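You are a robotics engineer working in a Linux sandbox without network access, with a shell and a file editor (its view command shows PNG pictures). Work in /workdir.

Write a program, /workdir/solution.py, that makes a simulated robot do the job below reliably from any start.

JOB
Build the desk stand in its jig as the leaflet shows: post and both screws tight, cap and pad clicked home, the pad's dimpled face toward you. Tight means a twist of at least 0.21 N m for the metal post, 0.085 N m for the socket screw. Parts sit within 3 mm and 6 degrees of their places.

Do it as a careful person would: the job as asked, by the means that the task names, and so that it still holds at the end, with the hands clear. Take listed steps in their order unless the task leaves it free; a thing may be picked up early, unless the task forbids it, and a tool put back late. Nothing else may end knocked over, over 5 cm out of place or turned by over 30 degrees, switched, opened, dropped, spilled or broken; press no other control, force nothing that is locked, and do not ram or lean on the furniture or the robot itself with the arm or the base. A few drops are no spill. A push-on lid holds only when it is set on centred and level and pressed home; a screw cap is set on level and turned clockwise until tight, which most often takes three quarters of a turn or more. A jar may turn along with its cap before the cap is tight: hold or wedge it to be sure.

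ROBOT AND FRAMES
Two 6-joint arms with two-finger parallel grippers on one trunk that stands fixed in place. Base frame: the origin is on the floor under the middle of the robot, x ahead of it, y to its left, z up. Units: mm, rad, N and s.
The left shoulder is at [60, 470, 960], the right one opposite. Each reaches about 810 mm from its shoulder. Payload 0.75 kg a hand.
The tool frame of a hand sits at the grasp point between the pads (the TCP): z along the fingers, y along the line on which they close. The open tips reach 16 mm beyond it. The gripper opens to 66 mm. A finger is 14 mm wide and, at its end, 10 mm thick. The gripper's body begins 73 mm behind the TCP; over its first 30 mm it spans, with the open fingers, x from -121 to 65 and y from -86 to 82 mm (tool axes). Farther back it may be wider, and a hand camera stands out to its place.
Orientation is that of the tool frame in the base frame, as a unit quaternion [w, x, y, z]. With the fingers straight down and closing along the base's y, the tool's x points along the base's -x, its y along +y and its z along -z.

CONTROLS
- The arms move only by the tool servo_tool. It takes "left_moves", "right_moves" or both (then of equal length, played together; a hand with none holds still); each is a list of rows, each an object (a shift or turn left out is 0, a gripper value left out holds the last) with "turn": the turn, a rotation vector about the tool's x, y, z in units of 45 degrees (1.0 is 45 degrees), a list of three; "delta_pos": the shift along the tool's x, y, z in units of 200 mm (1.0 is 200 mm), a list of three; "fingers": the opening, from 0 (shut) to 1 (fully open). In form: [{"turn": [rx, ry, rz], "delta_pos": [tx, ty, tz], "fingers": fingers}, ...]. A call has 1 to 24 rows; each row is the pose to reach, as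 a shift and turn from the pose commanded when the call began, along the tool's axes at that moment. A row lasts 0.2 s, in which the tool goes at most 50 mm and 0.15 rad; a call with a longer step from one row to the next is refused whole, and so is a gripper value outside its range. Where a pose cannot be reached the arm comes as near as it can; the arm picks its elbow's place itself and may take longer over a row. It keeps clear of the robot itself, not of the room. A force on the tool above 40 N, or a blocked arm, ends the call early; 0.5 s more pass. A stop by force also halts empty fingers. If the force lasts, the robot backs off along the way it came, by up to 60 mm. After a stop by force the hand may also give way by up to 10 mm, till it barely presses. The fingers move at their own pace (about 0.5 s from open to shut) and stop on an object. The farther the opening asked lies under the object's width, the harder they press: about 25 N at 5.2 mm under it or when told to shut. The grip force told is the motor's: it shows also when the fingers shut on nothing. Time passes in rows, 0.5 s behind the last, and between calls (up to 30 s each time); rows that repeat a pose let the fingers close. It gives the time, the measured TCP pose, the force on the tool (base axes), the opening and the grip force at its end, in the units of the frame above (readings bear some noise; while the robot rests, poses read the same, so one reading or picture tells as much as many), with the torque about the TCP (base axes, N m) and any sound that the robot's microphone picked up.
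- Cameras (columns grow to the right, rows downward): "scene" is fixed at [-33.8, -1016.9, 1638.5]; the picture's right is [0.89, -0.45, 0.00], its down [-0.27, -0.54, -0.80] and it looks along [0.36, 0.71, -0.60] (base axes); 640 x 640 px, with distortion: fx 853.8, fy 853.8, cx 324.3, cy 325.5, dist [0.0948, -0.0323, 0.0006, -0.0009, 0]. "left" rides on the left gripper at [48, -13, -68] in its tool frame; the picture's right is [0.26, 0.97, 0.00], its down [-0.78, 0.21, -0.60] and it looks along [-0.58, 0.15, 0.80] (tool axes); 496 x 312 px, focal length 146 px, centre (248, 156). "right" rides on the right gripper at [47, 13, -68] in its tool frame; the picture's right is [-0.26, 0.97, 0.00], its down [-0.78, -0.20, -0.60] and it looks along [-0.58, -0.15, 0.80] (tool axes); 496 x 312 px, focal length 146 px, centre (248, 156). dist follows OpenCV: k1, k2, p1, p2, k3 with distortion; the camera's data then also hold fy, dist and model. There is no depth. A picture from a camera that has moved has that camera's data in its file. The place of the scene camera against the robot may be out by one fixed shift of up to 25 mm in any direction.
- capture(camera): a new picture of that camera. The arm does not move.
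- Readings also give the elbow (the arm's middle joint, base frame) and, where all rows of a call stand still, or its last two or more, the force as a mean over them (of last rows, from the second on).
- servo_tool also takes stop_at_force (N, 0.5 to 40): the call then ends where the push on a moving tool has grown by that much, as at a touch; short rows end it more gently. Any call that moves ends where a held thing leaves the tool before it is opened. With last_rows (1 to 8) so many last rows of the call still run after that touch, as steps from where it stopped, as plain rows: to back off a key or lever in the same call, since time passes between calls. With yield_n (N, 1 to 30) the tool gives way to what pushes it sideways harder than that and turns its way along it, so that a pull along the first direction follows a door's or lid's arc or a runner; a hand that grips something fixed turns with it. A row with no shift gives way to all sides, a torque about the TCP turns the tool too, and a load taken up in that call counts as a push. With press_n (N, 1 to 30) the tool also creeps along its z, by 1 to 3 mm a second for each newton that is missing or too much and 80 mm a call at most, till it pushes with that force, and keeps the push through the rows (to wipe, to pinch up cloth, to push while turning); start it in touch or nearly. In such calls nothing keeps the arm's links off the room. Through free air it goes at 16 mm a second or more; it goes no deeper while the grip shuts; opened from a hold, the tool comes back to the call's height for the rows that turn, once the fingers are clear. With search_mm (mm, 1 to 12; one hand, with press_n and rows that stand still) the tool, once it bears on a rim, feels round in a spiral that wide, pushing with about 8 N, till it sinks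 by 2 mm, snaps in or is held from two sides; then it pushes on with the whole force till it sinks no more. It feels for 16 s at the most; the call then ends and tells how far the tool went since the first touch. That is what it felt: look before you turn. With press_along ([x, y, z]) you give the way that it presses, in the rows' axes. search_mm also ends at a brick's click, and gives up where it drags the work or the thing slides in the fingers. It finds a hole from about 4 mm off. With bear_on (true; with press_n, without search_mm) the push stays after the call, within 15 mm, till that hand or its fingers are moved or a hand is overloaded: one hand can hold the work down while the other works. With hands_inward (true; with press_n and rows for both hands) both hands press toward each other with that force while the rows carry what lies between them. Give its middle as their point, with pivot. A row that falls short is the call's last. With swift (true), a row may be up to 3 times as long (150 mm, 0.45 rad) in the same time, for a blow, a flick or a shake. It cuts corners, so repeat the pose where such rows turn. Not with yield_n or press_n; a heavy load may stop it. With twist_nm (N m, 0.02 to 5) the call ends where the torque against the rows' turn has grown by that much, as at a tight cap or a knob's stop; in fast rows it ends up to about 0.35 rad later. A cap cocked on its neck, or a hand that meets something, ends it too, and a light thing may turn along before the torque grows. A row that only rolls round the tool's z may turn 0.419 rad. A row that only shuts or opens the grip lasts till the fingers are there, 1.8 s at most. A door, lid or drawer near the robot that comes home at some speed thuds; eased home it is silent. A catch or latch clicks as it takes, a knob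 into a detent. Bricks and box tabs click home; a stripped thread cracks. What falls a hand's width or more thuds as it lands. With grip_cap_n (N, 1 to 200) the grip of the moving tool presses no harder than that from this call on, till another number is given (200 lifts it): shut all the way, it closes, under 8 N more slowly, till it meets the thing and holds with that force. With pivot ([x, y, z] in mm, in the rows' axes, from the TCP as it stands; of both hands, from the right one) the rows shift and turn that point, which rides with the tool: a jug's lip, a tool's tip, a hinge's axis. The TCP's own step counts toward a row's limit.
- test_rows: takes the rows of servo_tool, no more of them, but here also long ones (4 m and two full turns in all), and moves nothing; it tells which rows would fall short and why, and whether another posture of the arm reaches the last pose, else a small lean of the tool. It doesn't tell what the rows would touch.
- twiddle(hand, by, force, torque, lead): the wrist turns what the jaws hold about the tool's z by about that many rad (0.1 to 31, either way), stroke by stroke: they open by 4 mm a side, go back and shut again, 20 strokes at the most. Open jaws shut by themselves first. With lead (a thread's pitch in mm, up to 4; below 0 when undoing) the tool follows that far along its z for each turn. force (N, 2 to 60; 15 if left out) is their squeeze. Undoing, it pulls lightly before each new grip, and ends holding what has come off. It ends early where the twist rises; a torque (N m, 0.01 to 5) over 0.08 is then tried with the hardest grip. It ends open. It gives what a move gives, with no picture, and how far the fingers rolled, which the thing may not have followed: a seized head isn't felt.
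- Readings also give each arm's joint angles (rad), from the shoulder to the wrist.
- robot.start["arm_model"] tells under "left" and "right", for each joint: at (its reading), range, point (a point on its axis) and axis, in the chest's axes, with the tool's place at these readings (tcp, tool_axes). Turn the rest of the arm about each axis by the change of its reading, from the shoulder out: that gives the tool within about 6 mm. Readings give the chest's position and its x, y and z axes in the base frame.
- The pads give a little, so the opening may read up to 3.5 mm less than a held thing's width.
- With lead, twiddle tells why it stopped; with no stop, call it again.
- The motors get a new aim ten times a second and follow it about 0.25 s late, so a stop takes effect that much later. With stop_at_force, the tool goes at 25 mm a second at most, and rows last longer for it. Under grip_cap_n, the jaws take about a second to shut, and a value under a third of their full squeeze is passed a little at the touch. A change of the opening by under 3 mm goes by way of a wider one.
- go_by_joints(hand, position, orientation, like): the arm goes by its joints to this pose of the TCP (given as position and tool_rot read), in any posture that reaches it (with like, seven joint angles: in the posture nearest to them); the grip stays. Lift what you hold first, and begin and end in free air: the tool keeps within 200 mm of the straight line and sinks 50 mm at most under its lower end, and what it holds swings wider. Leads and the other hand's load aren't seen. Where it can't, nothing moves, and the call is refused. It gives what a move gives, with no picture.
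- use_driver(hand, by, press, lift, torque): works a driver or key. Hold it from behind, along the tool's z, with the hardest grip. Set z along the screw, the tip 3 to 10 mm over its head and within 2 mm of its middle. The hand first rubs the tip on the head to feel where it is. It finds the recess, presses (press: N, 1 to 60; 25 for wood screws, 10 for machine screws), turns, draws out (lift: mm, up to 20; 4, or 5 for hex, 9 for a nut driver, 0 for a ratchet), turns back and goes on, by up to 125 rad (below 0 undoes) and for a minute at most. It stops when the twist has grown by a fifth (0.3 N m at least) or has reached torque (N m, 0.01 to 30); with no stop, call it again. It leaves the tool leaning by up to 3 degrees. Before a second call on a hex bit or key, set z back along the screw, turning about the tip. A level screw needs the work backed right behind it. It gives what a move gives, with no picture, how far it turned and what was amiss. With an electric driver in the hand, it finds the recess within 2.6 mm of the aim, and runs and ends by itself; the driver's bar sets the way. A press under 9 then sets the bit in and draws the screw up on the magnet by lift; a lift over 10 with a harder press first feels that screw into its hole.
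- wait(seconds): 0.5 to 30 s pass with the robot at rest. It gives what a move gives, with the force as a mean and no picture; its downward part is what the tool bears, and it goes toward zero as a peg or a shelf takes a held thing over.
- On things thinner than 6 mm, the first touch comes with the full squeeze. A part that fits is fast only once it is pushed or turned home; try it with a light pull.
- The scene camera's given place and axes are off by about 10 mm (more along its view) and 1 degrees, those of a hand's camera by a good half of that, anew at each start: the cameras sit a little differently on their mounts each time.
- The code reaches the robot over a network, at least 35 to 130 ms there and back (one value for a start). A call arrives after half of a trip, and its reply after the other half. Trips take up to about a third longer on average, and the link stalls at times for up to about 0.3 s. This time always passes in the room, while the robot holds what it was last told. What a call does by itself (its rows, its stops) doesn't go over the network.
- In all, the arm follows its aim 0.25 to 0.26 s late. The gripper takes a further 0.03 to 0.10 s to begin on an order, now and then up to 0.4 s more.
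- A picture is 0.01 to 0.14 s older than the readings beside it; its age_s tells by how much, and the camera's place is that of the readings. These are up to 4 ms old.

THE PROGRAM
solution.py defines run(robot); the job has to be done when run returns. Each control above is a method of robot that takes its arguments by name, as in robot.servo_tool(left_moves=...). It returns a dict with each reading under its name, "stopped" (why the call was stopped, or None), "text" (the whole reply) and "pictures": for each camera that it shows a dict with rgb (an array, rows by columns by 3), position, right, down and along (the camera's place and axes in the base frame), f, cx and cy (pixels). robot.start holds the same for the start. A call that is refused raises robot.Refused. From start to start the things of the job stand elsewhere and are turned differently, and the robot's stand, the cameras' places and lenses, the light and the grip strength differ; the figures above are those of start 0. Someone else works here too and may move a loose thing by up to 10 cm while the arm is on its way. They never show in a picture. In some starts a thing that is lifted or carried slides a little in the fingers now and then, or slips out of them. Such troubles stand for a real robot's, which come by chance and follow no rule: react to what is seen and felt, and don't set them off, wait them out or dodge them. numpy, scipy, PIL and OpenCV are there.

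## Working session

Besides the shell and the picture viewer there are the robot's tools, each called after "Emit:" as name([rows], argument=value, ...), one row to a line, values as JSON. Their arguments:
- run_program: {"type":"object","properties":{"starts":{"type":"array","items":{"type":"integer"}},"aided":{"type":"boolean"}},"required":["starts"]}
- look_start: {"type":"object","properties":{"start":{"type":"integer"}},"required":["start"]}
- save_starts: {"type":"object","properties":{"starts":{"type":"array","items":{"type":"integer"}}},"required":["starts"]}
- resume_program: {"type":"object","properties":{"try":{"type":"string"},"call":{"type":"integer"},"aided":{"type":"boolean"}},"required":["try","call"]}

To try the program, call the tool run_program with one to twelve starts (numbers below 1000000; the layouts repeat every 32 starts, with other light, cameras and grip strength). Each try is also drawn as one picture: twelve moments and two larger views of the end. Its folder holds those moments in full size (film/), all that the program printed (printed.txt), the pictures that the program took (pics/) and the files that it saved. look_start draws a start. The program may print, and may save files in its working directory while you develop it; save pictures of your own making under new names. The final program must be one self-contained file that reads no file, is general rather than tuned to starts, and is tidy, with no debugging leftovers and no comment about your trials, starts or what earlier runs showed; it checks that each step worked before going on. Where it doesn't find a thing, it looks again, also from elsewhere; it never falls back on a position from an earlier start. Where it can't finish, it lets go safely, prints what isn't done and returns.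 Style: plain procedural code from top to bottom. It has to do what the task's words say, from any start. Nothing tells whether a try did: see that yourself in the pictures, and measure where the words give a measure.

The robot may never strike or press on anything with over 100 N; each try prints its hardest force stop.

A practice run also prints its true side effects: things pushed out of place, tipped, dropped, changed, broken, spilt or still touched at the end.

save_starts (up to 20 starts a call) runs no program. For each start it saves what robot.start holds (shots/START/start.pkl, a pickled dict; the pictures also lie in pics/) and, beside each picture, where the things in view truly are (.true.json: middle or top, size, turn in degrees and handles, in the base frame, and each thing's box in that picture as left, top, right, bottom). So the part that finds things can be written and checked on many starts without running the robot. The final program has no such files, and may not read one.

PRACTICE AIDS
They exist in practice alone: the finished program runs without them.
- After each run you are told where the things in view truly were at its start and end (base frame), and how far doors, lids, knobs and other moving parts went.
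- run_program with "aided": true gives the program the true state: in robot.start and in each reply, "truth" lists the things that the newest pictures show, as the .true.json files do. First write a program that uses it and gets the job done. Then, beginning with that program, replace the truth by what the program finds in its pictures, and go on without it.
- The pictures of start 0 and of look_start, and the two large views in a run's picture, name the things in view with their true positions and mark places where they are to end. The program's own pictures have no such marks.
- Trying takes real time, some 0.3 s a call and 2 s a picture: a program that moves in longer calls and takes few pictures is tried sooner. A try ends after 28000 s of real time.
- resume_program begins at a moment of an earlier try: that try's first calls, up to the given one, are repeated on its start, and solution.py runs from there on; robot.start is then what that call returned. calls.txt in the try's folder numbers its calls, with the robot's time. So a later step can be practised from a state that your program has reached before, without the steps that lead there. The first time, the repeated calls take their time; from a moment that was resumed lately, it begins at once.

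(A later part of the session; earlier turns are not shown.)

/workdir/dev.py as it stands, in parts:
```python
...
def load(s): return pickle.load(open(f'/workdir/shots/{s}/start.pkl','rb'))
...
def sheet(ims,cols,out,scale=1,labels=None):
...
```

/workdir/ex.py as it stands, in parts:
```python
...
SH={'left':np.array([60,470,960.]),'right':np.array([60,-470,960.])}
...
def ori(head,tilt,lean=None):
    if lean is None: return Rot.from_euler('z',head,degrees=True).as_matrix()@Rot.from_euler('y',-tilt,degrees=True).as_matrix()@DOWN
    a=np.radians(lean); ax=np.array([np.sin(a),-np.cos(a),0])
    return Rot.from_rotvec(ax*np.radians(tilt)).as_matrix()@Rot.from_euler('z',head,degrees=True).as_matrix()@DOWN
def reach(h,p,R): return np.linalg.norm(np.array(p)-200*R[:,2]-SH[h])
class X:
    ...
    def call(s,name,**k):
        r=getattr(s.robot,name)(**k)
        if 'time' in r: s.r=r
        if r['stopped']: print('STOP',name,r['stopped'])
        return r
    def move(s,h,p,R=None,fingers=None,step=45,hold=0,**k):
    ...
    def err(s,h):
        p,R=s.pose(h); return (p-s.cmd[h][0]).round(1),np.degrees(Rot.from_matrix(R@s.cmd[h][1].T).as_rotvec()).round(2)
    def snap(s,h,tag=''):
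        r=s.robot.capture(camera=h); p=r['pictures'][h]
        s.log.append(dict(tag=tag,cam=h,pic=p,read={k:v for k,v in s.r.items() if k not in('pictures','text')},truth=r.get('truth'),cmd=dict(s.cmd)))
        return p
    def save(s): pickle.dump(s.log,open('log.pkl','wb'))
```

```bash
cd /workdir; python3 -c "
from dev import *
L=pickle.load(open('runs/005_start0/log.pkl','rb'))
sheet([l['pic']['rgb'][::-1,::-1] for l in L],4,'v/a.png',labels=range(len(L)))
"
```

```text
(no output)
```

View /workdir/v/a.png

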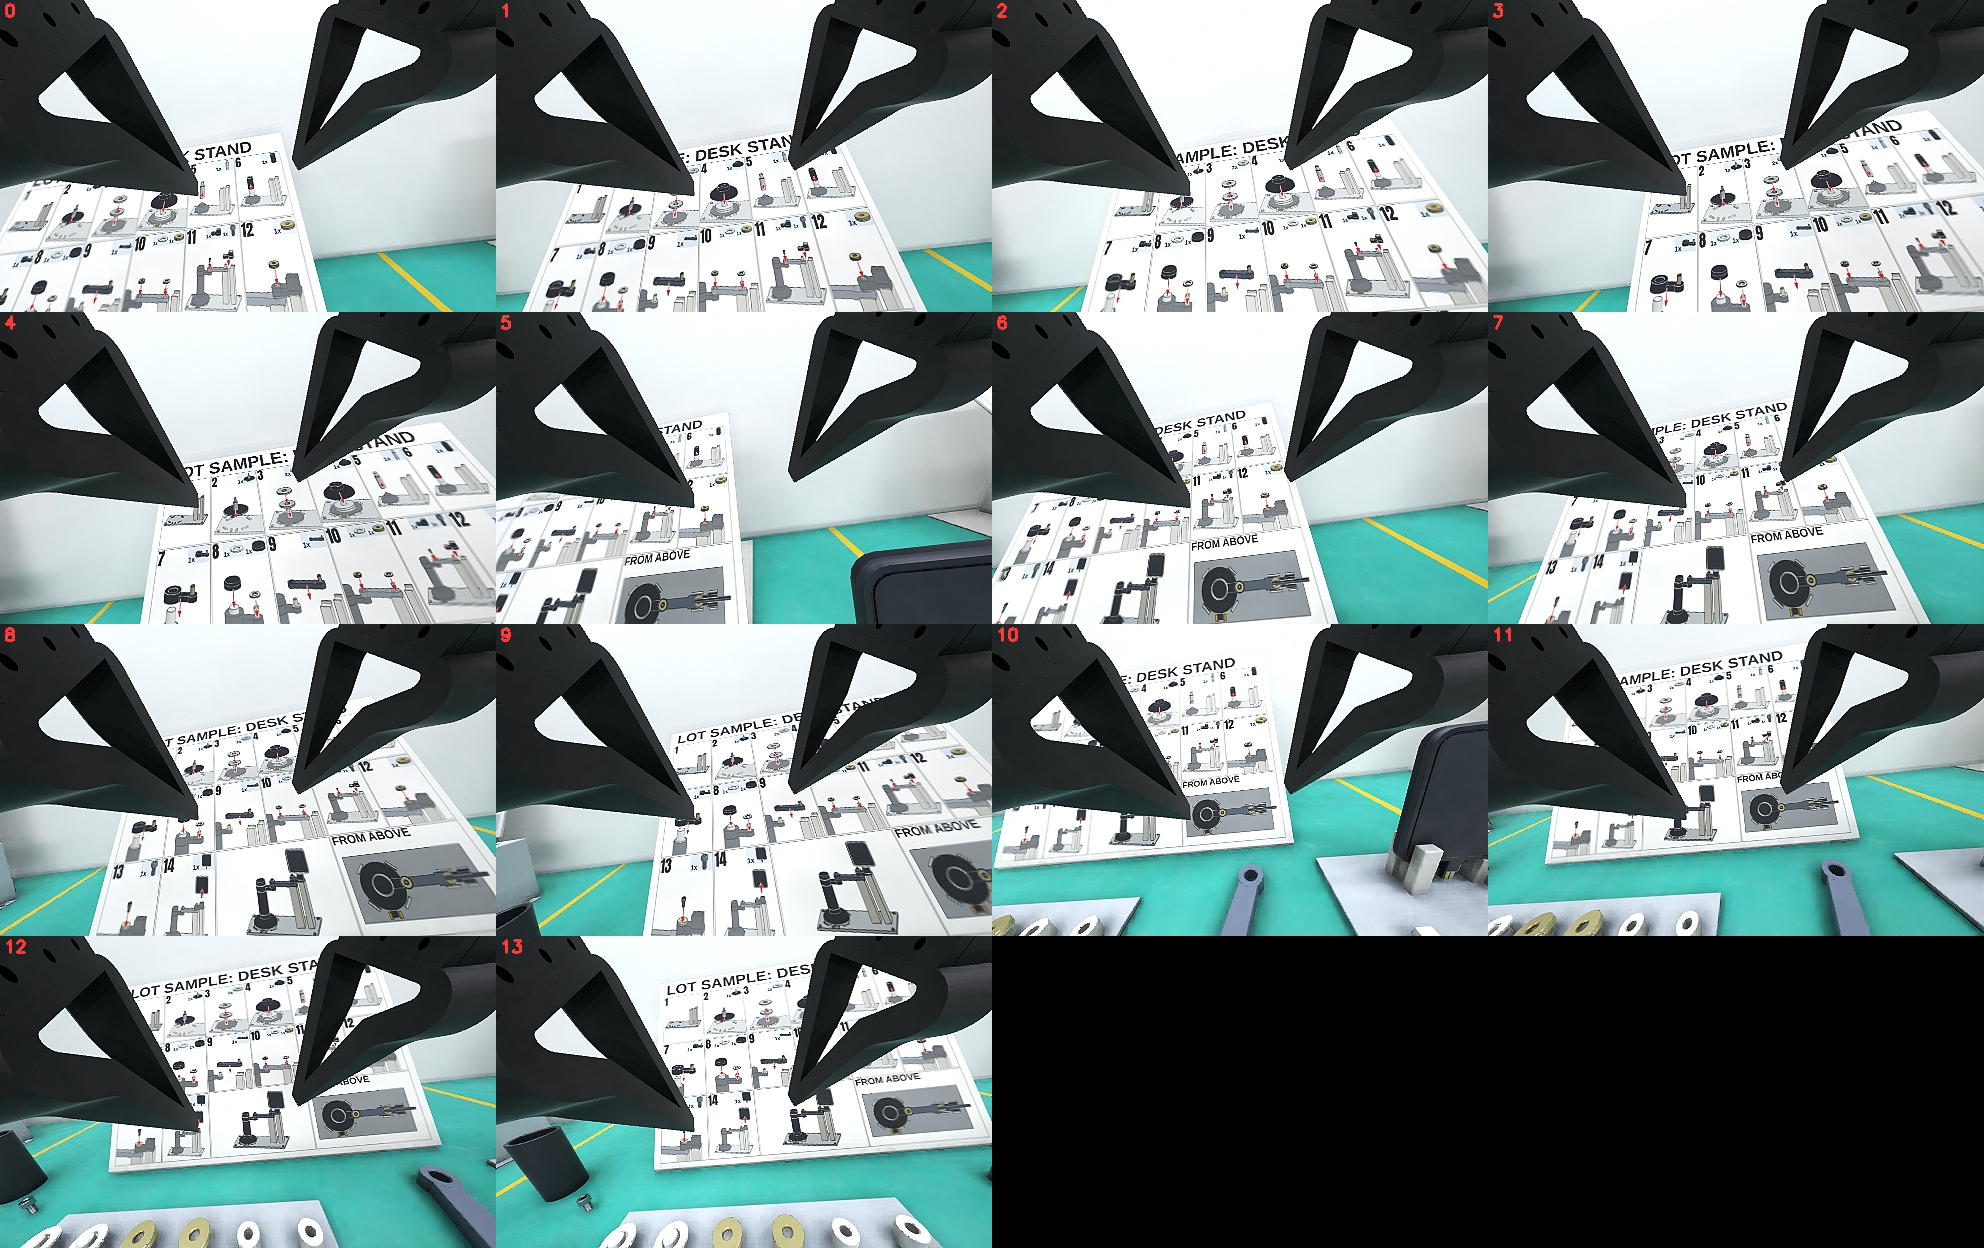

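```bash
cd /workdir; python3 -c "
from dev import *
L=pickle.load(open('runs/005_start0/log.pkl','rb'))
I=lambda k:L[k]['pic']['rgb'][::-1,::-1]
sheet([I(2)[140:,90:490],I(9)[140:,96:]],1,'v/a.png',scale=4.5)
"
```

```text
(no output)
```

View /workdir/v/a.png

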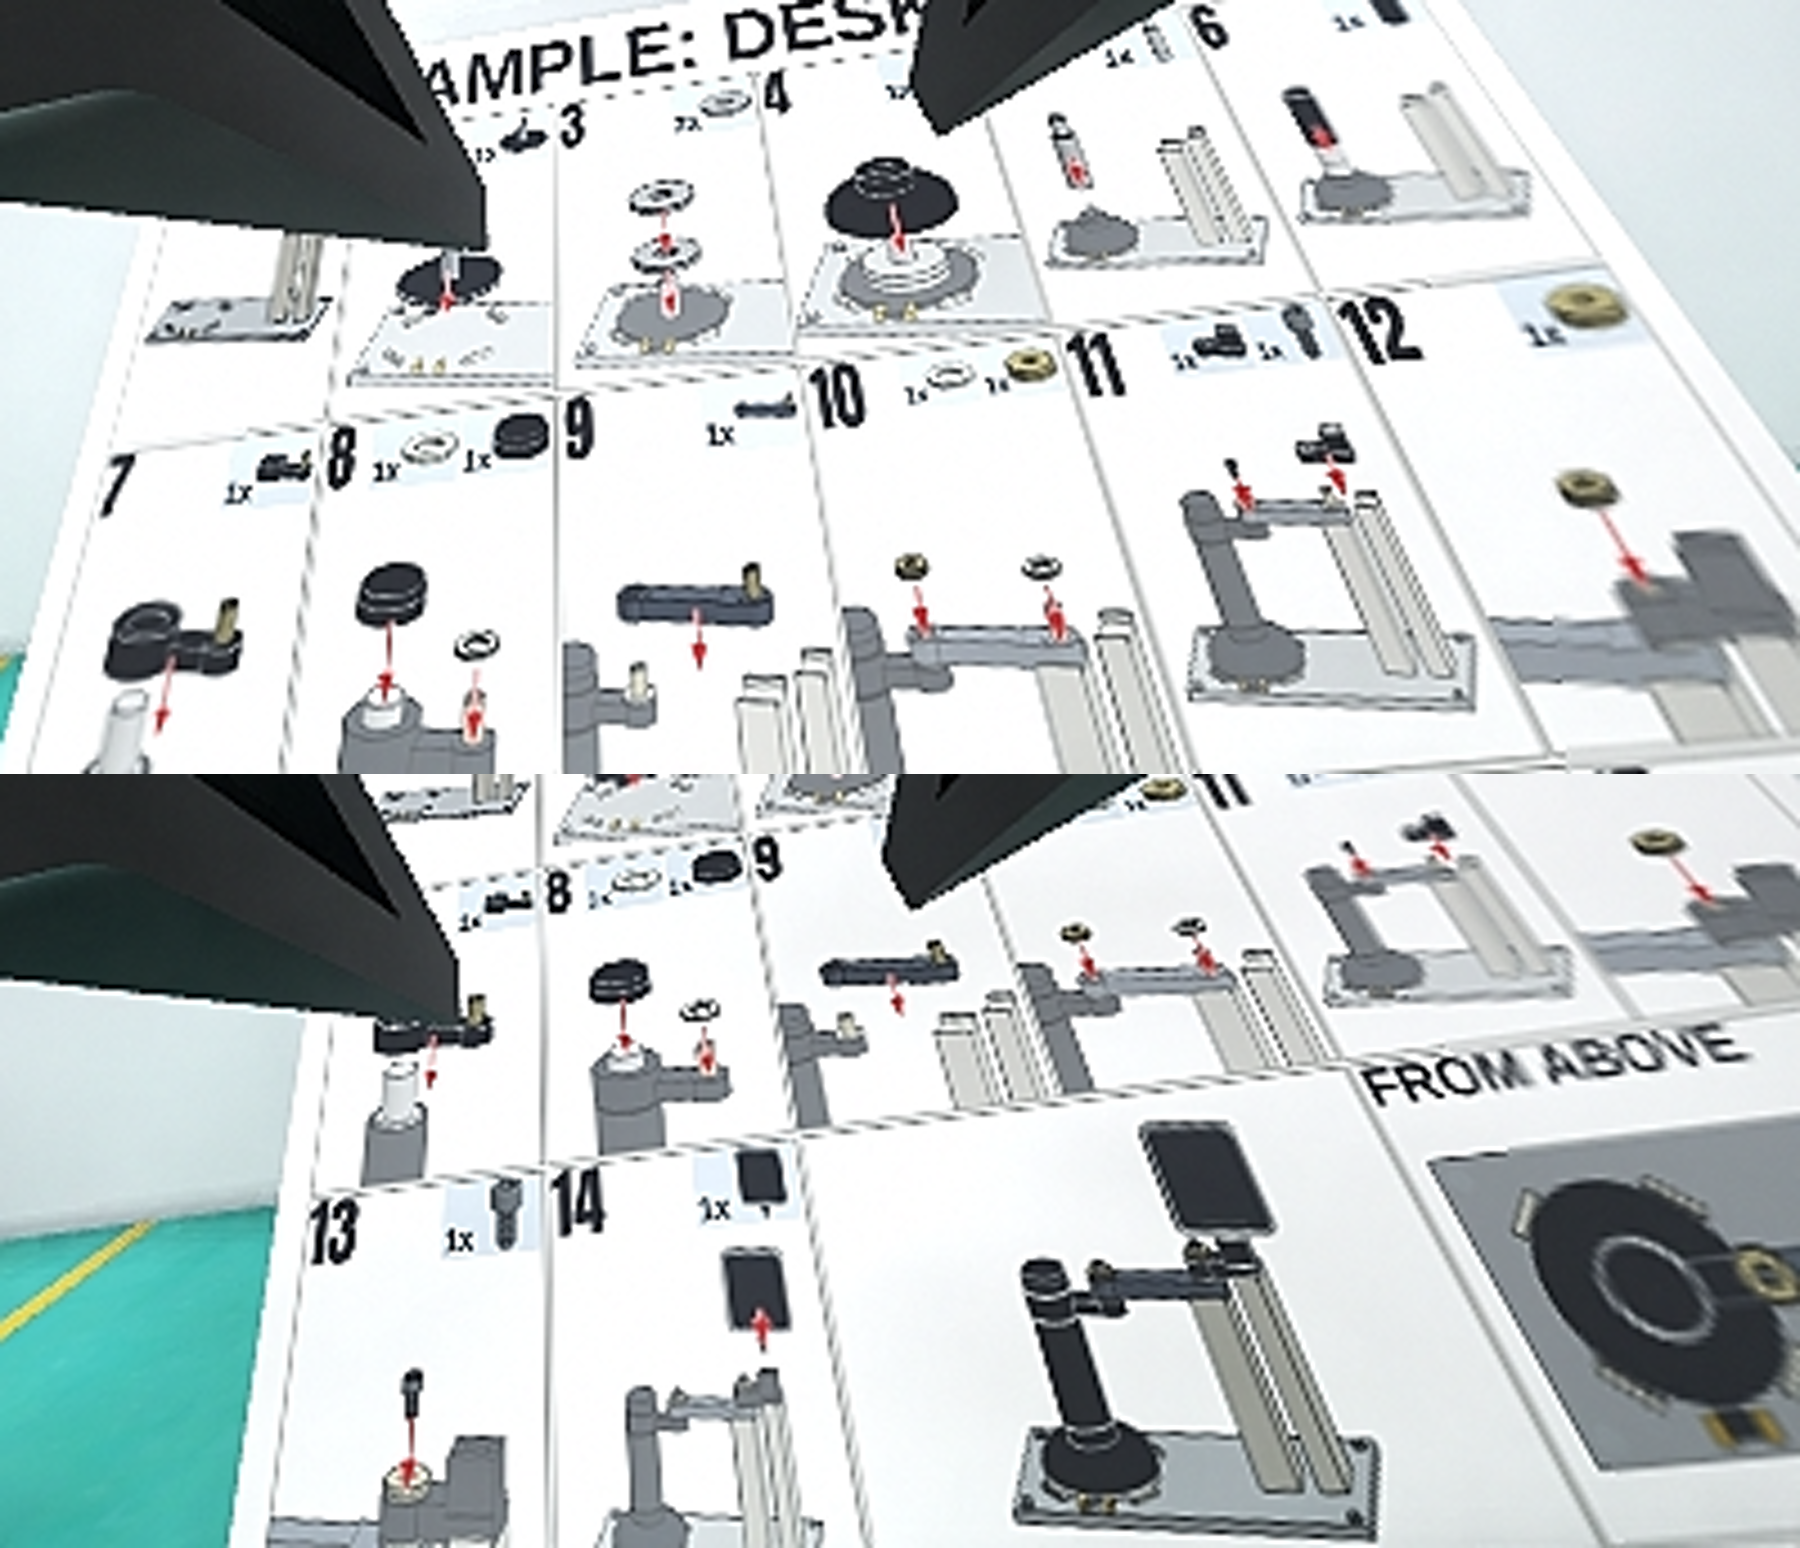

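```bash
cd /workdir; cat >> ex.py <<'EOF'
def lean_for(h,p,head,rmax=590,base=0):
    p=np.array(p,float); d=p-SH[h]; lean=np.degrees(np.arctan2(d[1],d[0]))
    for t in range(base,60):
        R=ori(head,t,lean)
        if reach(h,p,R)<rmax: return R
def visit(x,h,p,R,tag,safe=1010):
    p=np.array(p,float)
    c,Rc=x.cmd[h]
    if np.linalg.norm((c-p)[:2])>40:
        up=np.array([*c[:2],max(c[2],safe)])
        while reach(h,up,Rc)>592: up[:2]+=(SH[h]-up)[:2]*0.01
        x.move(h,up)
        ov=np.array([*p[:2],max(p[2],safe)])
        while reach(h,ov,R)>592: ov[:2]+=(SH[h]-ov)[:2]*0.01
        x.move(h,ov,R)
    x.move(h,p,R,hold=1); x.snap(h,tag)
    print(tag,p,x.err(h))
EOF
cat > solution.py <<'EOF'
import sys; sys.path.insert(0,'/workdir')
from ex import *
def run(robot):
    x=X(robot)
    x.move('left',(340,420,1090))
    for g in (1,0.8,0.6,0.4,0.2,0.1,0):
        x.call('servo_tool',left_moves=[{'fingers':g}]*3,right_moves=[{'fingers':g}]*3)
        x.snap('left','fing');x.snap('right','fing')
    x.call('servo_tool',left_moves=[{'fingers':1}]*3,right_moves=[{'fingers':1}]*3)
    h='right'
    for p in [(300,-400,1000),(400,-400,1000),(500,-400,1000),(500,-250,1000),(400,-250,1000),(300,-250,1000),(300,-100,1000),(400,-100,1000),(500,-100,1000),(400,0,1000),(300,0,1000)]:
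        for head in (-40,0,50):
            visit(x,h,p,lean_for(h,p,head),'grid')
    for tag,p,heads in [('nest',(410,-50,800),(0,45,90)),('nest',(380,-50,850),(0,45,90)),('tower',(410,-210,940),(-45,0,45,90)),('collar',(376,-320,815),(-30,0,30)),('holder',(471,-310,815),(-30,0,30)),('arm',(560,-270,820),(0,30,60)),('cap',(432,-410,795),(-40,0,40)),('pad',(560,-443,915),(-40,0,40)),('wash',(558,-75,810),(0,40)),('screw',(497,10,800),(10,40))]:
        for head in heads:
            visit(x,h,p,lean_for(h,p,head),tag)
    visit(x,h,(300,-400,1050),ori(0,0),'park')
    h='left'
    for p in [(300,400,1000),(400,400,1000),(500,400,1000),(500,250,1000),(400,250,1000),(300,250,1000),(300,100,1000),(400,100,1000),(500,100,1000),(400,0,1000),(300,0,1000)]:
        for head in (40,0,-50):
            visit(x,h,p,lean_for(h,p,head),'grid')
    for tag,p,heads in [('nest',(410,-30,800),(0,-45,-90)),('foot',(375,71,830),(-60,-20,20)),('dome',(414,213,810),(-60,-20,20)),('weight',(530,131,805),(-60,-20)),('post',(460,314,885),(-60,-20,20)),('sleeve',(627,192,865),(-40,0)),('screw',(596,127,800),(-40,-20)),('wash',(558,40,810),(-20,-40))]:
        for head in heads:
            visit(x,h,p,lean_for(h,p,head),tag)
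    x.save()
EOF
```

```text
(no output)
```

Emit:
run_program(starts=[0], aided=true)

```text
start 0: the program ran to its end; ended at 377 s after 335 calls; force stops 0; side effects: none; picture: runs/006_start0/film.png
truly, at the start (base frame, mm): foot plate middle [363.0, 71.0, 776.0], turned 0.0 degrees; steel weight middle [525.0, 226.0, 769.0], turned -91.0 degrees; steel weight middle [522.0, 131.0, 769.0], turned -91.0 degrees; base dome middle [404.0, 213.0, 766.0], turned 24.0 degrees; grip sleeve middle [627.0, 192.0, 790.0], turned 33.0 degrees; arm collar middle [376.0, -308.0, 765.0], turned -114.0 degrees; swivel arm middle [553.0, -270.0, 766.0], turned 162.0 degrees; pad holder middle [461.0, -293.0, 766.0], turned 103.0 degrees; nylon washer middle [558.0, 54.0, 767.0], turned -90.0 degrees; brass cup washer middle [558.0, -32.0, 769.0], turned -90.0 degrees; nylon washer middle [558.0, 11.0, 767.0], turned -90.0 degrees; brass cup washer middle [558.0, -75.0, 769.0], turned -90.0 degrees; metal post middle [445.0, 314.0, 805.0], turned 137.0 degrees; post cap middle [432.0, -410.0, 757.0], turned -170.0 degrees; sample charging pad middle [585.0, -443.0, 820.0], turned -91.0 degrees; socket screw middle [596.0, 127.0, 759.0], turned -139.0 degrees
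truly, at the end (base frame, mm): foot plate middle [363.0, 71.0, 776.0], turned 0.0 degrees; steel weight middle [525.0, 226.0, 769.0], turned -91.0 degrees; steel weight middle [522.0, 131.0, 769.0], turned -91.0 degrees; base dome middle [404.0, 213.0, 766.0], turned 24.0 degrees; grip sleeve middle [628.0, 192.0, 790.0], turned 34.0 degrees; arm collar middle [376.0, -308.0, 765.0], turned -114.0 degrees; swivel arm middle [553.0, -270.0, 766.0], turned 162.0 degrees; pad holder middle [461.0, -293.0, 766.0], turned 103.0 degrees; nylon washer middle [558.0, 54.0, 767.0], turned -90.0 degrees; brass cup washer middle [558.0, -32.0, 769.0], turned -90.0 degrees; nylon washer middle [558.0, 11.0, 767.0], turned -90.0 degrees; metal post middle [445.0, 314.0, 805.0], turned 137.0 degrees; post cap middle [432.0, -410.0, 757.0], turned -170.0 degrees; sample charging pad middle [585.0, -443.0, 820.0], turned -91.0 degrees; socket screw middle [596.0, 127.0, 759.0], turned -139.0 degrees; socket screw middle [497.0, 27.0, 759.0], turned -169.0 degrees
id [ 400.  100. 1000.] (array([ 0.8, -0.3,  1.5]), array([-0.  , -0.11, -0.  ]))
grid [ 400.  100. 1000.] (array([ 1. , -0.2, -0.3]), array([ 0.1 , -0.05, -0.05]))
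grid [ 500.  100. 1000.] (array([-2.5,  0.1,  1.3]), array([ 0.22,  0.61, -0.24]))
grid [ 500.  100. 1000.] (array([ 0.1, -1.3,  0.8]), array([0.1 , 0.1 , 0.35]))
grid [ 500.  100. 1000.] (array([ 0. , -1.1,  0.5]), array([0.  , 0.15, 0.26]))
grid [ 400.    0. 1000.] (array([ 0.9, -0.1, -1.8]), array([ 0.36,  0.2 , -0.03]))
grid [ 400.    0. 1000.] (array([ 1.3,  0.1, -5.9]), array([0.53, 0.17, 0.25]))
grid [ 400.    0. 1000.] (array([ 0.8,  0.5, -6.9]), array([0.91, 0.4 , 0.24]))
grid [ 300.    0. 1000.] (array([  0.9,  -0.4, -11.1]), array([ 1.41,  0.15, -0.12]))
grid [ 300.    0. 1000.] (array([  0.4,  -1. , -10.6]), array([1.26, 0.34, 0.34]))
grid [ 300.    0. 1000.] (array([ 0.7, -1. , -9.9]), array([ 1.27,  0.29, -0.05]))
nest [410. -30. 800.] (array([ 0. , -0.4,  0.8]), array([ 0.69,  0.22, -0.1 ]))
nest [410. -30. 800.] (array([ 0.4, -0.1, -3.8]), array([0.51, 0.1 , 0.05]))
nest [410. -30. 800.] (array([-0.2,  0.6, -5.8]), array([0.55, 0.12, 0.01]))
foot [375.  71. 830.] (array([ 4.8, -2. ,  7.6]), array([-0.03, -0.51, -0.26]))
foot [375.  71. 830.] (array([ 2.8, -0.9,  3.9]), array([-0.04, -0.23, -0.51]))
foot [375.  71. 830.] (array([ 2.1, -0.7,  1.8]), array([-0.23, -0.04, -0.19]))
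dome [414. 213. 810.] (array([ 1.2, -1. ,  5. ]), array([-0.44, -0.54,  0.25]))
dome [414. 213. 810.] (array([ 0.4, -2.2,  2.5]), array([-0.42, -0.39, -0.15]))
dome [414. 213. 810.] (array([ 0. , -1.4,  1.5]), array([-0.21, -0.15, -0.42]))
weight [530. 131. 805.] (array([-1.8, -0.6, -3.5]), array([ 0.19,  0.55, -0.  ]))
weight [530. 131. 805.] (array([-0.6, -0.9, -4.1]), array([ 0.06,  0.34, -0.04]))
post [460. 314. 885.] (array([-0.6, -3. ,  5.9]), array([-0.49, -0.38,  0.1 ]))
post [460. 314. 885.] (array([-0.8, -2.2,  1.4]), array([-0.36, -0.05, -0.28]))
post [460. 314. 885.] (array([-1.1, -2. ,  1.4]), array([-0.25,  0.07, -0.42]))
sleeve [627. 192. 865.] (array([-4.6,  3.1, -0.4]), array([0.19, 0.64, 0.27]))
sleeve [627. 192. 865.] (array([-0.3,  0.4, -1.3]), array([ 0.07,  0.48, -0.14]))
screw [596. 127. 800.] (array([-2. , -0.9, -2.5]), array([ 0.07,  0.58, -0.19]))
screw [596. 127. 800.] (array([-1.3, -0.6, -6. ]), array([ 0.2 ,  0.49, -0.07]))
wash [558.  40. 810.] (array([-3.8, -0. , -0.3]), array([ 0.4 ,  0.57, -0.14]))
wash [558.  40. 810.] (array([-1.2, -1.3,  0. ]), array([0.11, 0.14, 0.18]))
```

```bash
cd /workdir; python3 -c "
from dev import *
L=pickle.load(open('runs/006_start0/log.pkl','rb'))
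K=[k for k,l in enumerate(L) if l['tag'] not in('grid','fing','park')]
A=[k for k in K if L[k]['cam']=='right']; B=[k for k in K if L[k]['cam']=='left']
sheet([L[k]['pic']['rgb'][:220,60:436] for k in A],5,'v/a.png',labels=A)
sheet([L[k]['pic']['rgb'][:220,60:436] for k in B],5,'v/b.png',labels=B)
"
```

```text
(no output)
```

View /workdir/v/a.png

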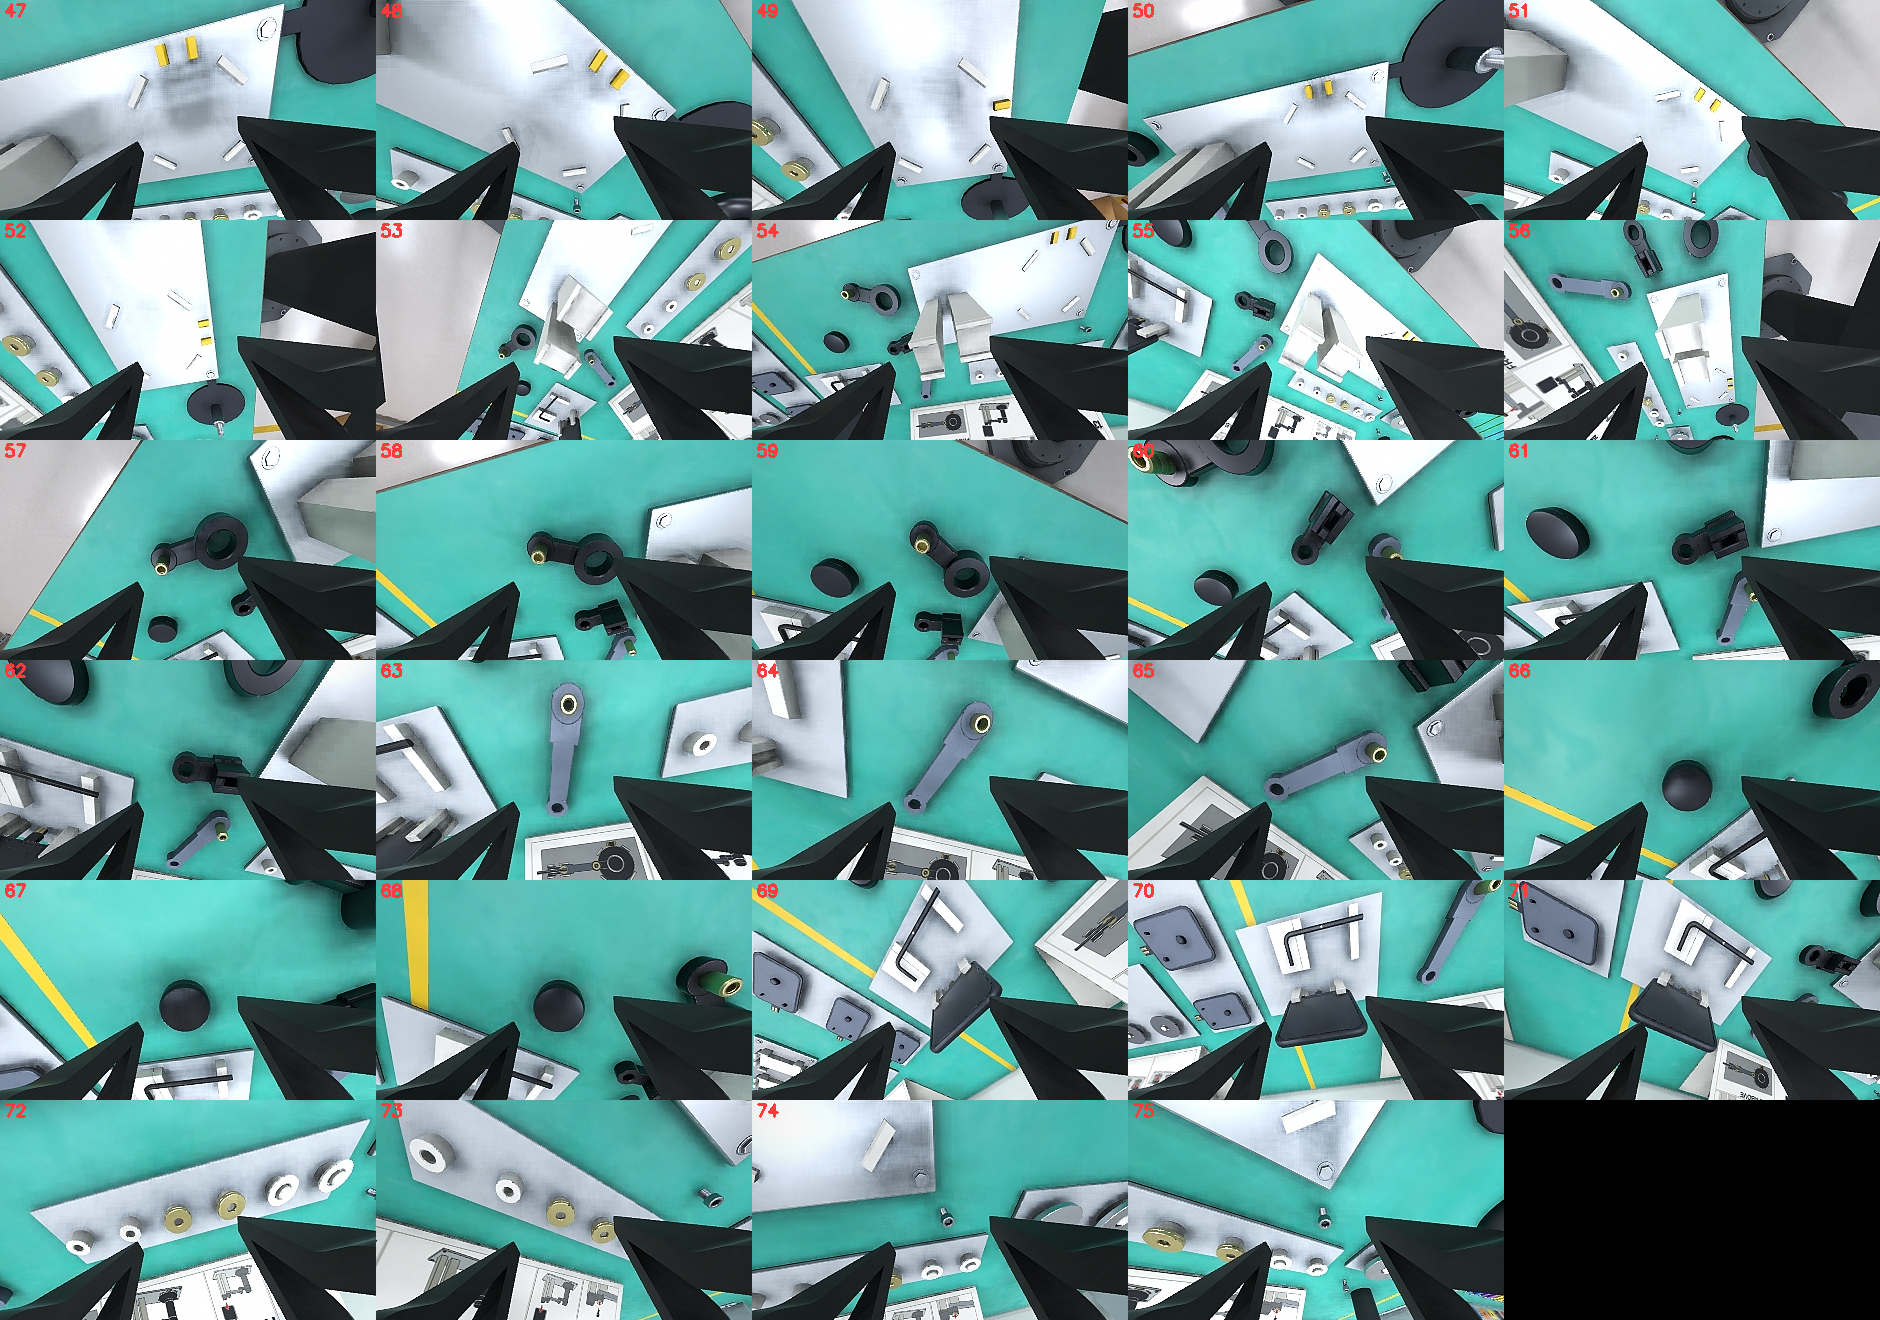

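View /workdir/v/b.png

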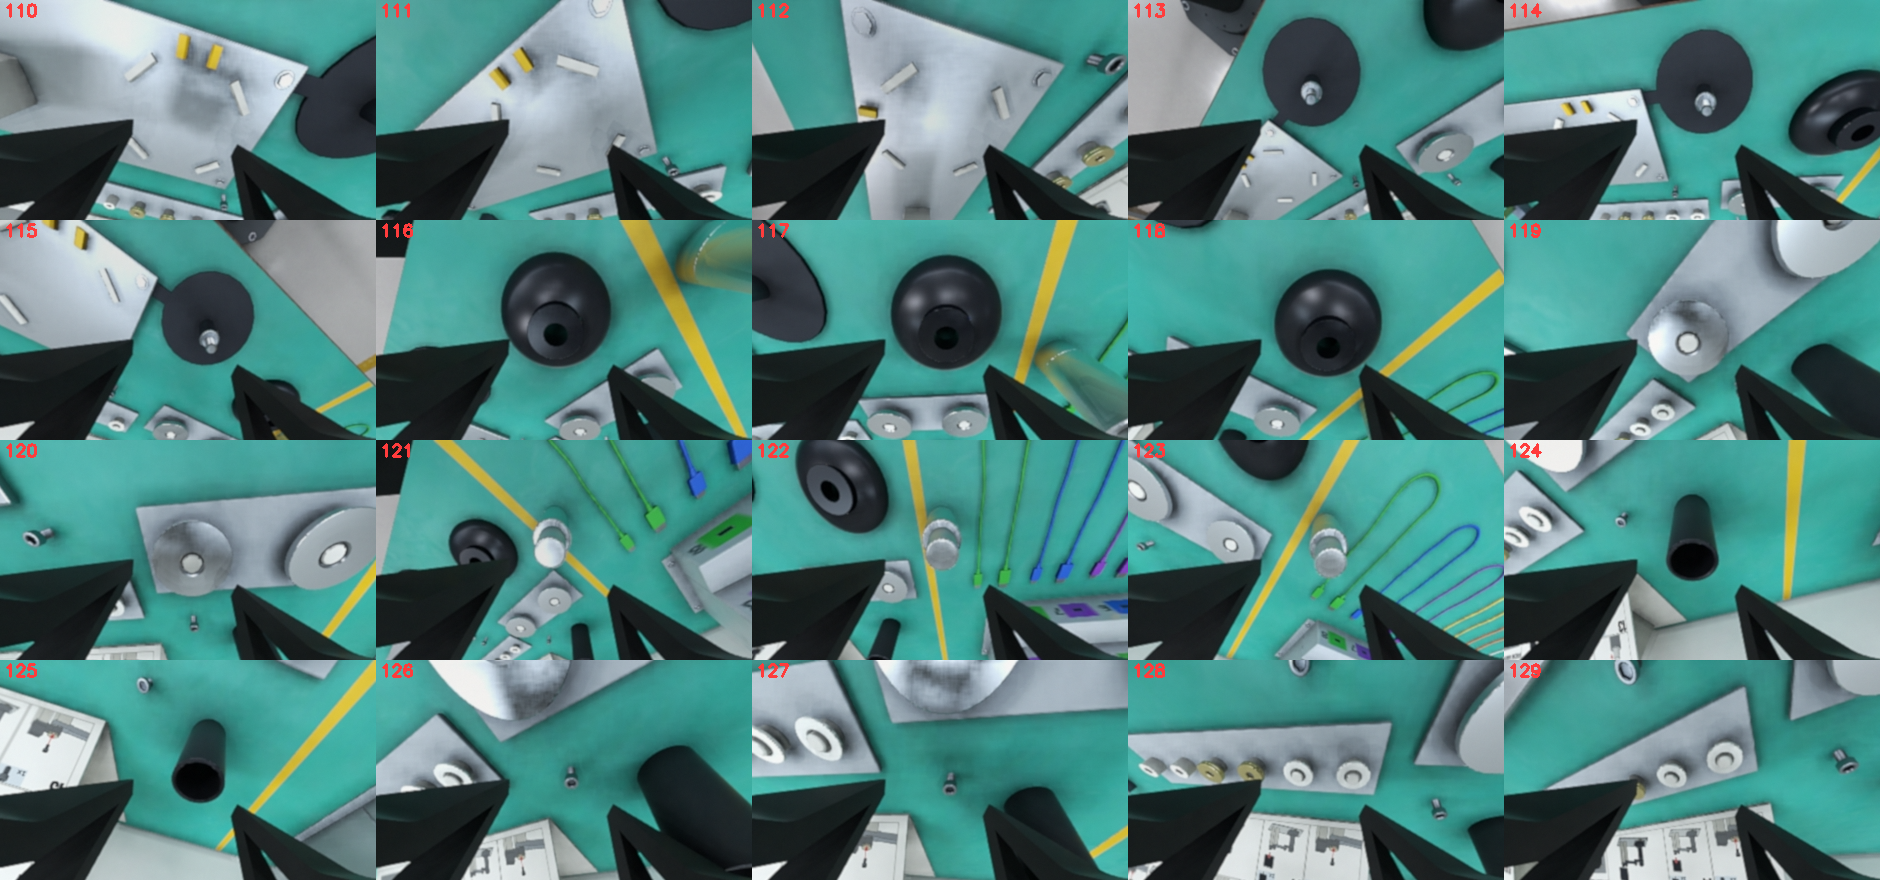

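```bash
cd /workdir; cat > kin.py <<'EOF'
import numpy as np
from scipy.spatial.transform import Rotation as Rot
SH={'left':np.array([60,470,960.]),'right':np.array([60,-470,960.])}
SG={'left':-1,'right':1}
def Rz(a): c,s=np.cos(a),np.sin(a); return np.array([[c,-s,0],[s,c,0],[0,0,1.]])
def Ry(a): c,s=np.cos(a),np.sin(a); return np.array([[c,0,s],[0,1,0],[-s,0,c]])
def Rx(a): c,s=np.cos(a),np.sin(a); return np.array([[1,0,0],[0,c,-s],[0,s,c]])
LT=199.7
def q6(r,h): return np.array(r[h+'_joint angles'])[[0,1,3,4,5,6]]
def fk(h,q):
    s=SG[h]; R=Rz(s*q[0])@Ry(q[1]); p=SH[h]+R@[60,0,300]
    R=R@Ry(q[2])@Rz(s*q[3]); p=p+R[:,2]*300
    R=R@Ry(q[4])@Rz(s*q[5]); return p+R[:,2]*LT,R
def ik(h,p,R):
    s=SG[h]; w=p-LT*R[:,2]-SH[h]; a=np.arctan2(w[1],w[0]); r=np.hypot(w[0],w[1]); d=np.linalg.norm(w); L=np.hypot(60,300); o=np.arctan2(60,300)
    e=np.arccos(np.clip((d*d-L*L-300**2)/(2*L*300),-1,1))
    q1=np.arctan2(r,w[2])-np.arctan2(300*np.sin(e),L+300*np.cos(e))-o; q2=e+o
    M=(Rz(a)@Ry(q1+q2)).T@R
    return np.array([s*a,q1,q2,s*np.arctan2(M[1,2],M[0,2]),np.arccos(np.clip(M[2,2],-1,1)),s*np.arctan2(M[2,1],-M[2,0])])
def mat(q): return Rot.from_quat([q[1],q[2],q[3],q[0]]).as_matrix()
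EOF
python3 -c "
from dev import *; from kin import *
np.set_printoptions(suppress=True,precision=4,linewidth=160)
L=pickle.load(open('runs/006_start0/log.pkl','rb'))
for h in SH:
  E=[];C=[];D=[]
  for l in L:
    if l['cam']!=h: continue
    r=l['read']; q=q6(r,h); p,R=fk(h,q); P=np.array(r[h+'_position']); Q=mat(r[h+'_tool_rot'])
    E.append(np.r_[R.T@(P-p),np.degrees(Rot.from_matrix(R.T@Q).as_rotvec())])
    c=l['pic']; M=np.array([c['right'],c['down'],c['along']]).T
    C.append(np.r_[Q.T@(c['position']-P),(Q.T@M).T.ravel()])
    D.append(np.r_[np.degrees(ik(h,*l['cmd'][h])-q),r[h+'_force']])
  print(h,np.mean(E,0),np.std(E,0)); print(np.mean(C,0),np.std(C,0)); print(np.array(D)[7:30].round(2))
print([ (l['read']['left_finger_gap'],l['read']['right_finger_gap']) for l in L if l['tag']=='fing'][::2])
print(L[0]['read'])
sheet([l['pic']['rgb'] for l in L if l['tag']=='fing'][0:14:1][::1][1::2][::2]+[l['pic']['rgb'] for l in L if l['tag']=='fing'][0::2][::2],4,'v/a.png')
" | cut -c1-1500
```

```text
left [ 0.1639  0.1025 -0.1892 -0.0097 -0.0546 -0.032 ] [0.3363 0.2903 0.3706 0.0657 0.0705 0.0702]
[ 48.1958 -12.73   -67.7904   0.2567   0.9665  -0.0001  -0.7749   0.2058  -0.5977  -0.5776   0.1535   0.8017] [0.2418 0.4465 0.1847 0.001  0.0003 0.0011 0.0007 0.0009 0.0008 0.0008 0.0011 0.0006]
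[[ 0.16  0.04  0.3  -0.52  0.04  0.57  2.1  -0.7   3.6 ]
 [ 0.33  0.04  0.3  -0.52  0.04  0.68  0.5  -0.6  -0.6 ]
 [ 0.33  0.04  0.19 -0.4   0.04  0.47  1.   -1.4   2.1 ]
 [ 0.35  0.37  0.28 -0.57 -0.16  0.64  0.8  -1.6   3.5 ]
 [ 0.06  0.08  0.17 -0.4  -0.16 -0.05 -1.7   0.    0.5 ]
 [ 0.06 -0.03  0.17 -0.52 -0.04  0.25  2.8  -0.5   2.9 ]
 [ 0.16  0.08  0.52 -0.52 -0.17  0.34  0.9   0.    2.6 ]
 [ 0.16 -0.09  0.52 -0.4  -0.28 -0.19 -2.4   0.7  -0.5 ]
 [ 0.16 -0.2   0.4  -0.4  -0.17  0.06 -5.3   1.4  -0.1 ]
 [ 0.15  0.16  0.58 -0.52 -0.31  0.27  1.6  -0.7   3.1 ]
 [ 0.15 -0.07  0.47 -0.29 -0.31 -0.25 -4.3   1.7   0.  ]
 [ 0.15 -0.13  0.58 -0.29 -0.31  0.17 -3.8   1.8  -0.1 ]
 [ 0.02 -0.84  0.83 -0.11 -0.47  0.08  5.9  -4.    3.2 ]
 [ 0.02 -0.84  0.43 -0.11 -0.19 -0.21  6.7  -4.    2.3 ]
 [ 0.02 -0.72  0.43 -0.11 -0.19 -0.31  3.1  -1.3   0.  ]
 [ 0.11 -0.21  0.58 -0.11 -0.34  0.29  3.2  -2.5   1.6 ]
 [-0.   -0.21  0.3   0.11  0.01 -0.17  2.2  -2.5   2.6 ]
 [-0.12 -0.21  0.24 -0.11  0.06  0.02  1.8  -2.4   1.7 ]
 [ 0.25  0.49  0.32  0.11 -0.21  0.32 -0.1  -1.1   1.7 ]
 [ 0.02  0.26  0.26  0.17 -0.21 -0.15 -1.7   3.3  -1.1 ]
 [ 0.02 -0.02  0.32  0.17 -0.32 -0.25 -1.7   2.   -0.6 ]
 [ 0.04  0.1   0.69  0.17 -0.41  0.33  0.8  -2.    3.7 ]
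 [ 0.04 -0.3   0.69  0.   -0.46  0.04  1.7  -1.4   1.5 ]]
right [ 0.2218 -0.1205 -0.1597 -0.0064 -0.0376  0.0481] [0.3012 0.3298 0.3253 0.0646 0.067  0.061 ]
[ 47.7951  13.0319 -67.028   -0.2553   0.9668  -0.0005  -0.7751  -0.205   -0.5977  -0.578   -0.1522   0.8017] [0.3549 0.2439 0.1787 0.0009 0.0002 0.0013 0.0005 0.0011 0.0007 0.0007 0.0012 0.0005]
[[-0.36 -0.25  0.3  -0.57  0.04 -0.06  3.1   0.8   2.2 ]
 [ 0.27 -0.25  0.07 -0.57  0.04  0.16  2.9   1.3   1.8 ]
 [ 0.33 -0.25  0.01 -0.8   0.04  0.47  2.    0.4  -0.4 ]
 [ 0.35  0.37 -0.35 -0.92  0.24  0.64  0.2   0.    2.2 ]
 [ 0.46  0.14 -0.35 -0.92  0.07  0.35 -2.   -0.9   0.1 ]
 [ 0.35  0.08 -0.35 -0.8  -0.16  0.54 -4.7  -0.6  -2.5 ]
 [ 0.33  0.2   0.12 -0.92  0.01  0.85  2.    1.    3.4 ]
 [ 0.45  0.08  0.   -0.97  0.01  0.62 -0.6   0.1   0.9 ]
 [ 0.33 -0.2   0.   -0.97  0.01  0.06  0.    0.    1.2 ]
 [ 0.38 -0.36  1.1  -0.8  -0.94  0.45  3.    1.5   3.  ]
 [ 0.27 -0.36 -0.05 -0.8   0.09 -0.13 -1.7  -0.3  -1.7 ]
 [ 0.27 -0.36 -0.11 -0.8   0.09 -0.06  6.1   3.    2.4 ]
 [ 0.42 -0.32  0.03 -0.69 -0.07  0.6   4.3   2.8   1.8 ]
 [ 0.3  -0.32  0.03 -0.57 -0.3   0.3  -2.7  -1.4  -2.3 ]
 [ 0.13 -0.32  0.03 -0.57 -0.19  0.21  2.9   1.9   0.  ]
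 [ 0.28 -0.21  0.41 -0.57 -0.4   0.41  4.    2.8   2.3 ]
 [ 0.28 -0.21  0.41 -0.57 -0.34  0.23  2.4   1.1   0.9 ]
 [ 0.28 -0.21  0.24 -0.57 -0.22  0.13  2.7   3.6   1.8 ]
 [ 0.02  0.49  0.32 -0.11 -0.15  0.03  2.    1.6   3.1 ]
 [ 0.02  0.2   0.26 -0.17 -0.03 -0.09  1.2   3.7   4.4 ]
 [ 0.02  0.2  -0.08 -0.17  0.08 -0.25 -0.1   0.3   0.6 ]
 [ 0.21  0.1  -0.52 -0.52  0.22  0.33  3.8   5.2   3.4 ]
 [ 0.21  0.1  -0.52 -0.52 -0.01  0.04 -4.2  -4.5  -1.2 ]]
[(65.9, 65.9), (52.9, 52.9), (39.8, 39.9), (25.9, 26.1), (13.0, 13.0), (5.8, 5.9), (0.0, 0.0)]
{'stopped': None, 'time': 2.8, 'left_position': [340.3, 418.8, 1088.0], 'left_tool_rot': [-0.009, 0.001, 1.0, 0.003], 'left_force': [5.6, -1.4, 2.6], 'left_mean force': [6.25, -1.18, 4.1], 'left_moment': [0.01, 0.19, 0.02], 'left_finger_gap': 65.9, 'left_gripper_force': 0.1, 'left_joint angles': [0.182, -0.23, 0.0, 1.728, -0.002, 1.663, 0.18], 'left_elbow': [49.6, 470.2, 1265.6], 'right_position': [278.8, -74.9, 1099.1], 'right_tool_rot': [-0.004, -0.003, 1.0, -0.007], 'right_force': [-2.2, -4.0, -2.5], 'right_mean force': [-2.21, -3.59, -2.63], 'right_moment': [0.16, -0.11, 0.0], 'right_finger_gap': 65.9, 'right_gripper_force': 0.1, 'right_joint angles': [1.065, 0.379, 0.0, 0.915, 0.002, 1.864, 1.059], 'right_elbow': [142.0, -325.6, 1217.5], "left joints allow a turn about the tool's z of": [3.142, -2.793], "right joints allow a turn about the tool's z of": [1.92, -4.014], 'chest position': [-0.1, -0.0, 960.0], 'chest axes': [[1.0, 0.0, 0.0], [0.0, 1.0, 0.0], [0.0, 0.0, 1.0]], 'truth': [{'name': 'foot plate', 'centre': [363.0, 71.0, 776.0], 'size': [90.0, 102.0, 52.0], 'yaw': 0.0, 'tilt': 0, 'foot_top_z': [750.0, 802.0]}, {'name': 'steel weight', 'centre': [525.0, 226.0, 769.0], 'size': [56.0, 56.0, 6.0], 'yaw': -91.0, 'tilt': 0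, 'foot_top_z': [766.0, 772.0]}, {'name': 'steel weight', 'centre': [522.0, 131.0, 769.0], 'size': [56.0, 56.0, 6.0], 'yaw': -91.0, 'tilt': 0, 'foot_top_z': [766.0, 772.0]}, {'name': 'base dome', 'centre': [404.0, 213.0, 766.0], 'size': [90.0, 90.0, 3
```

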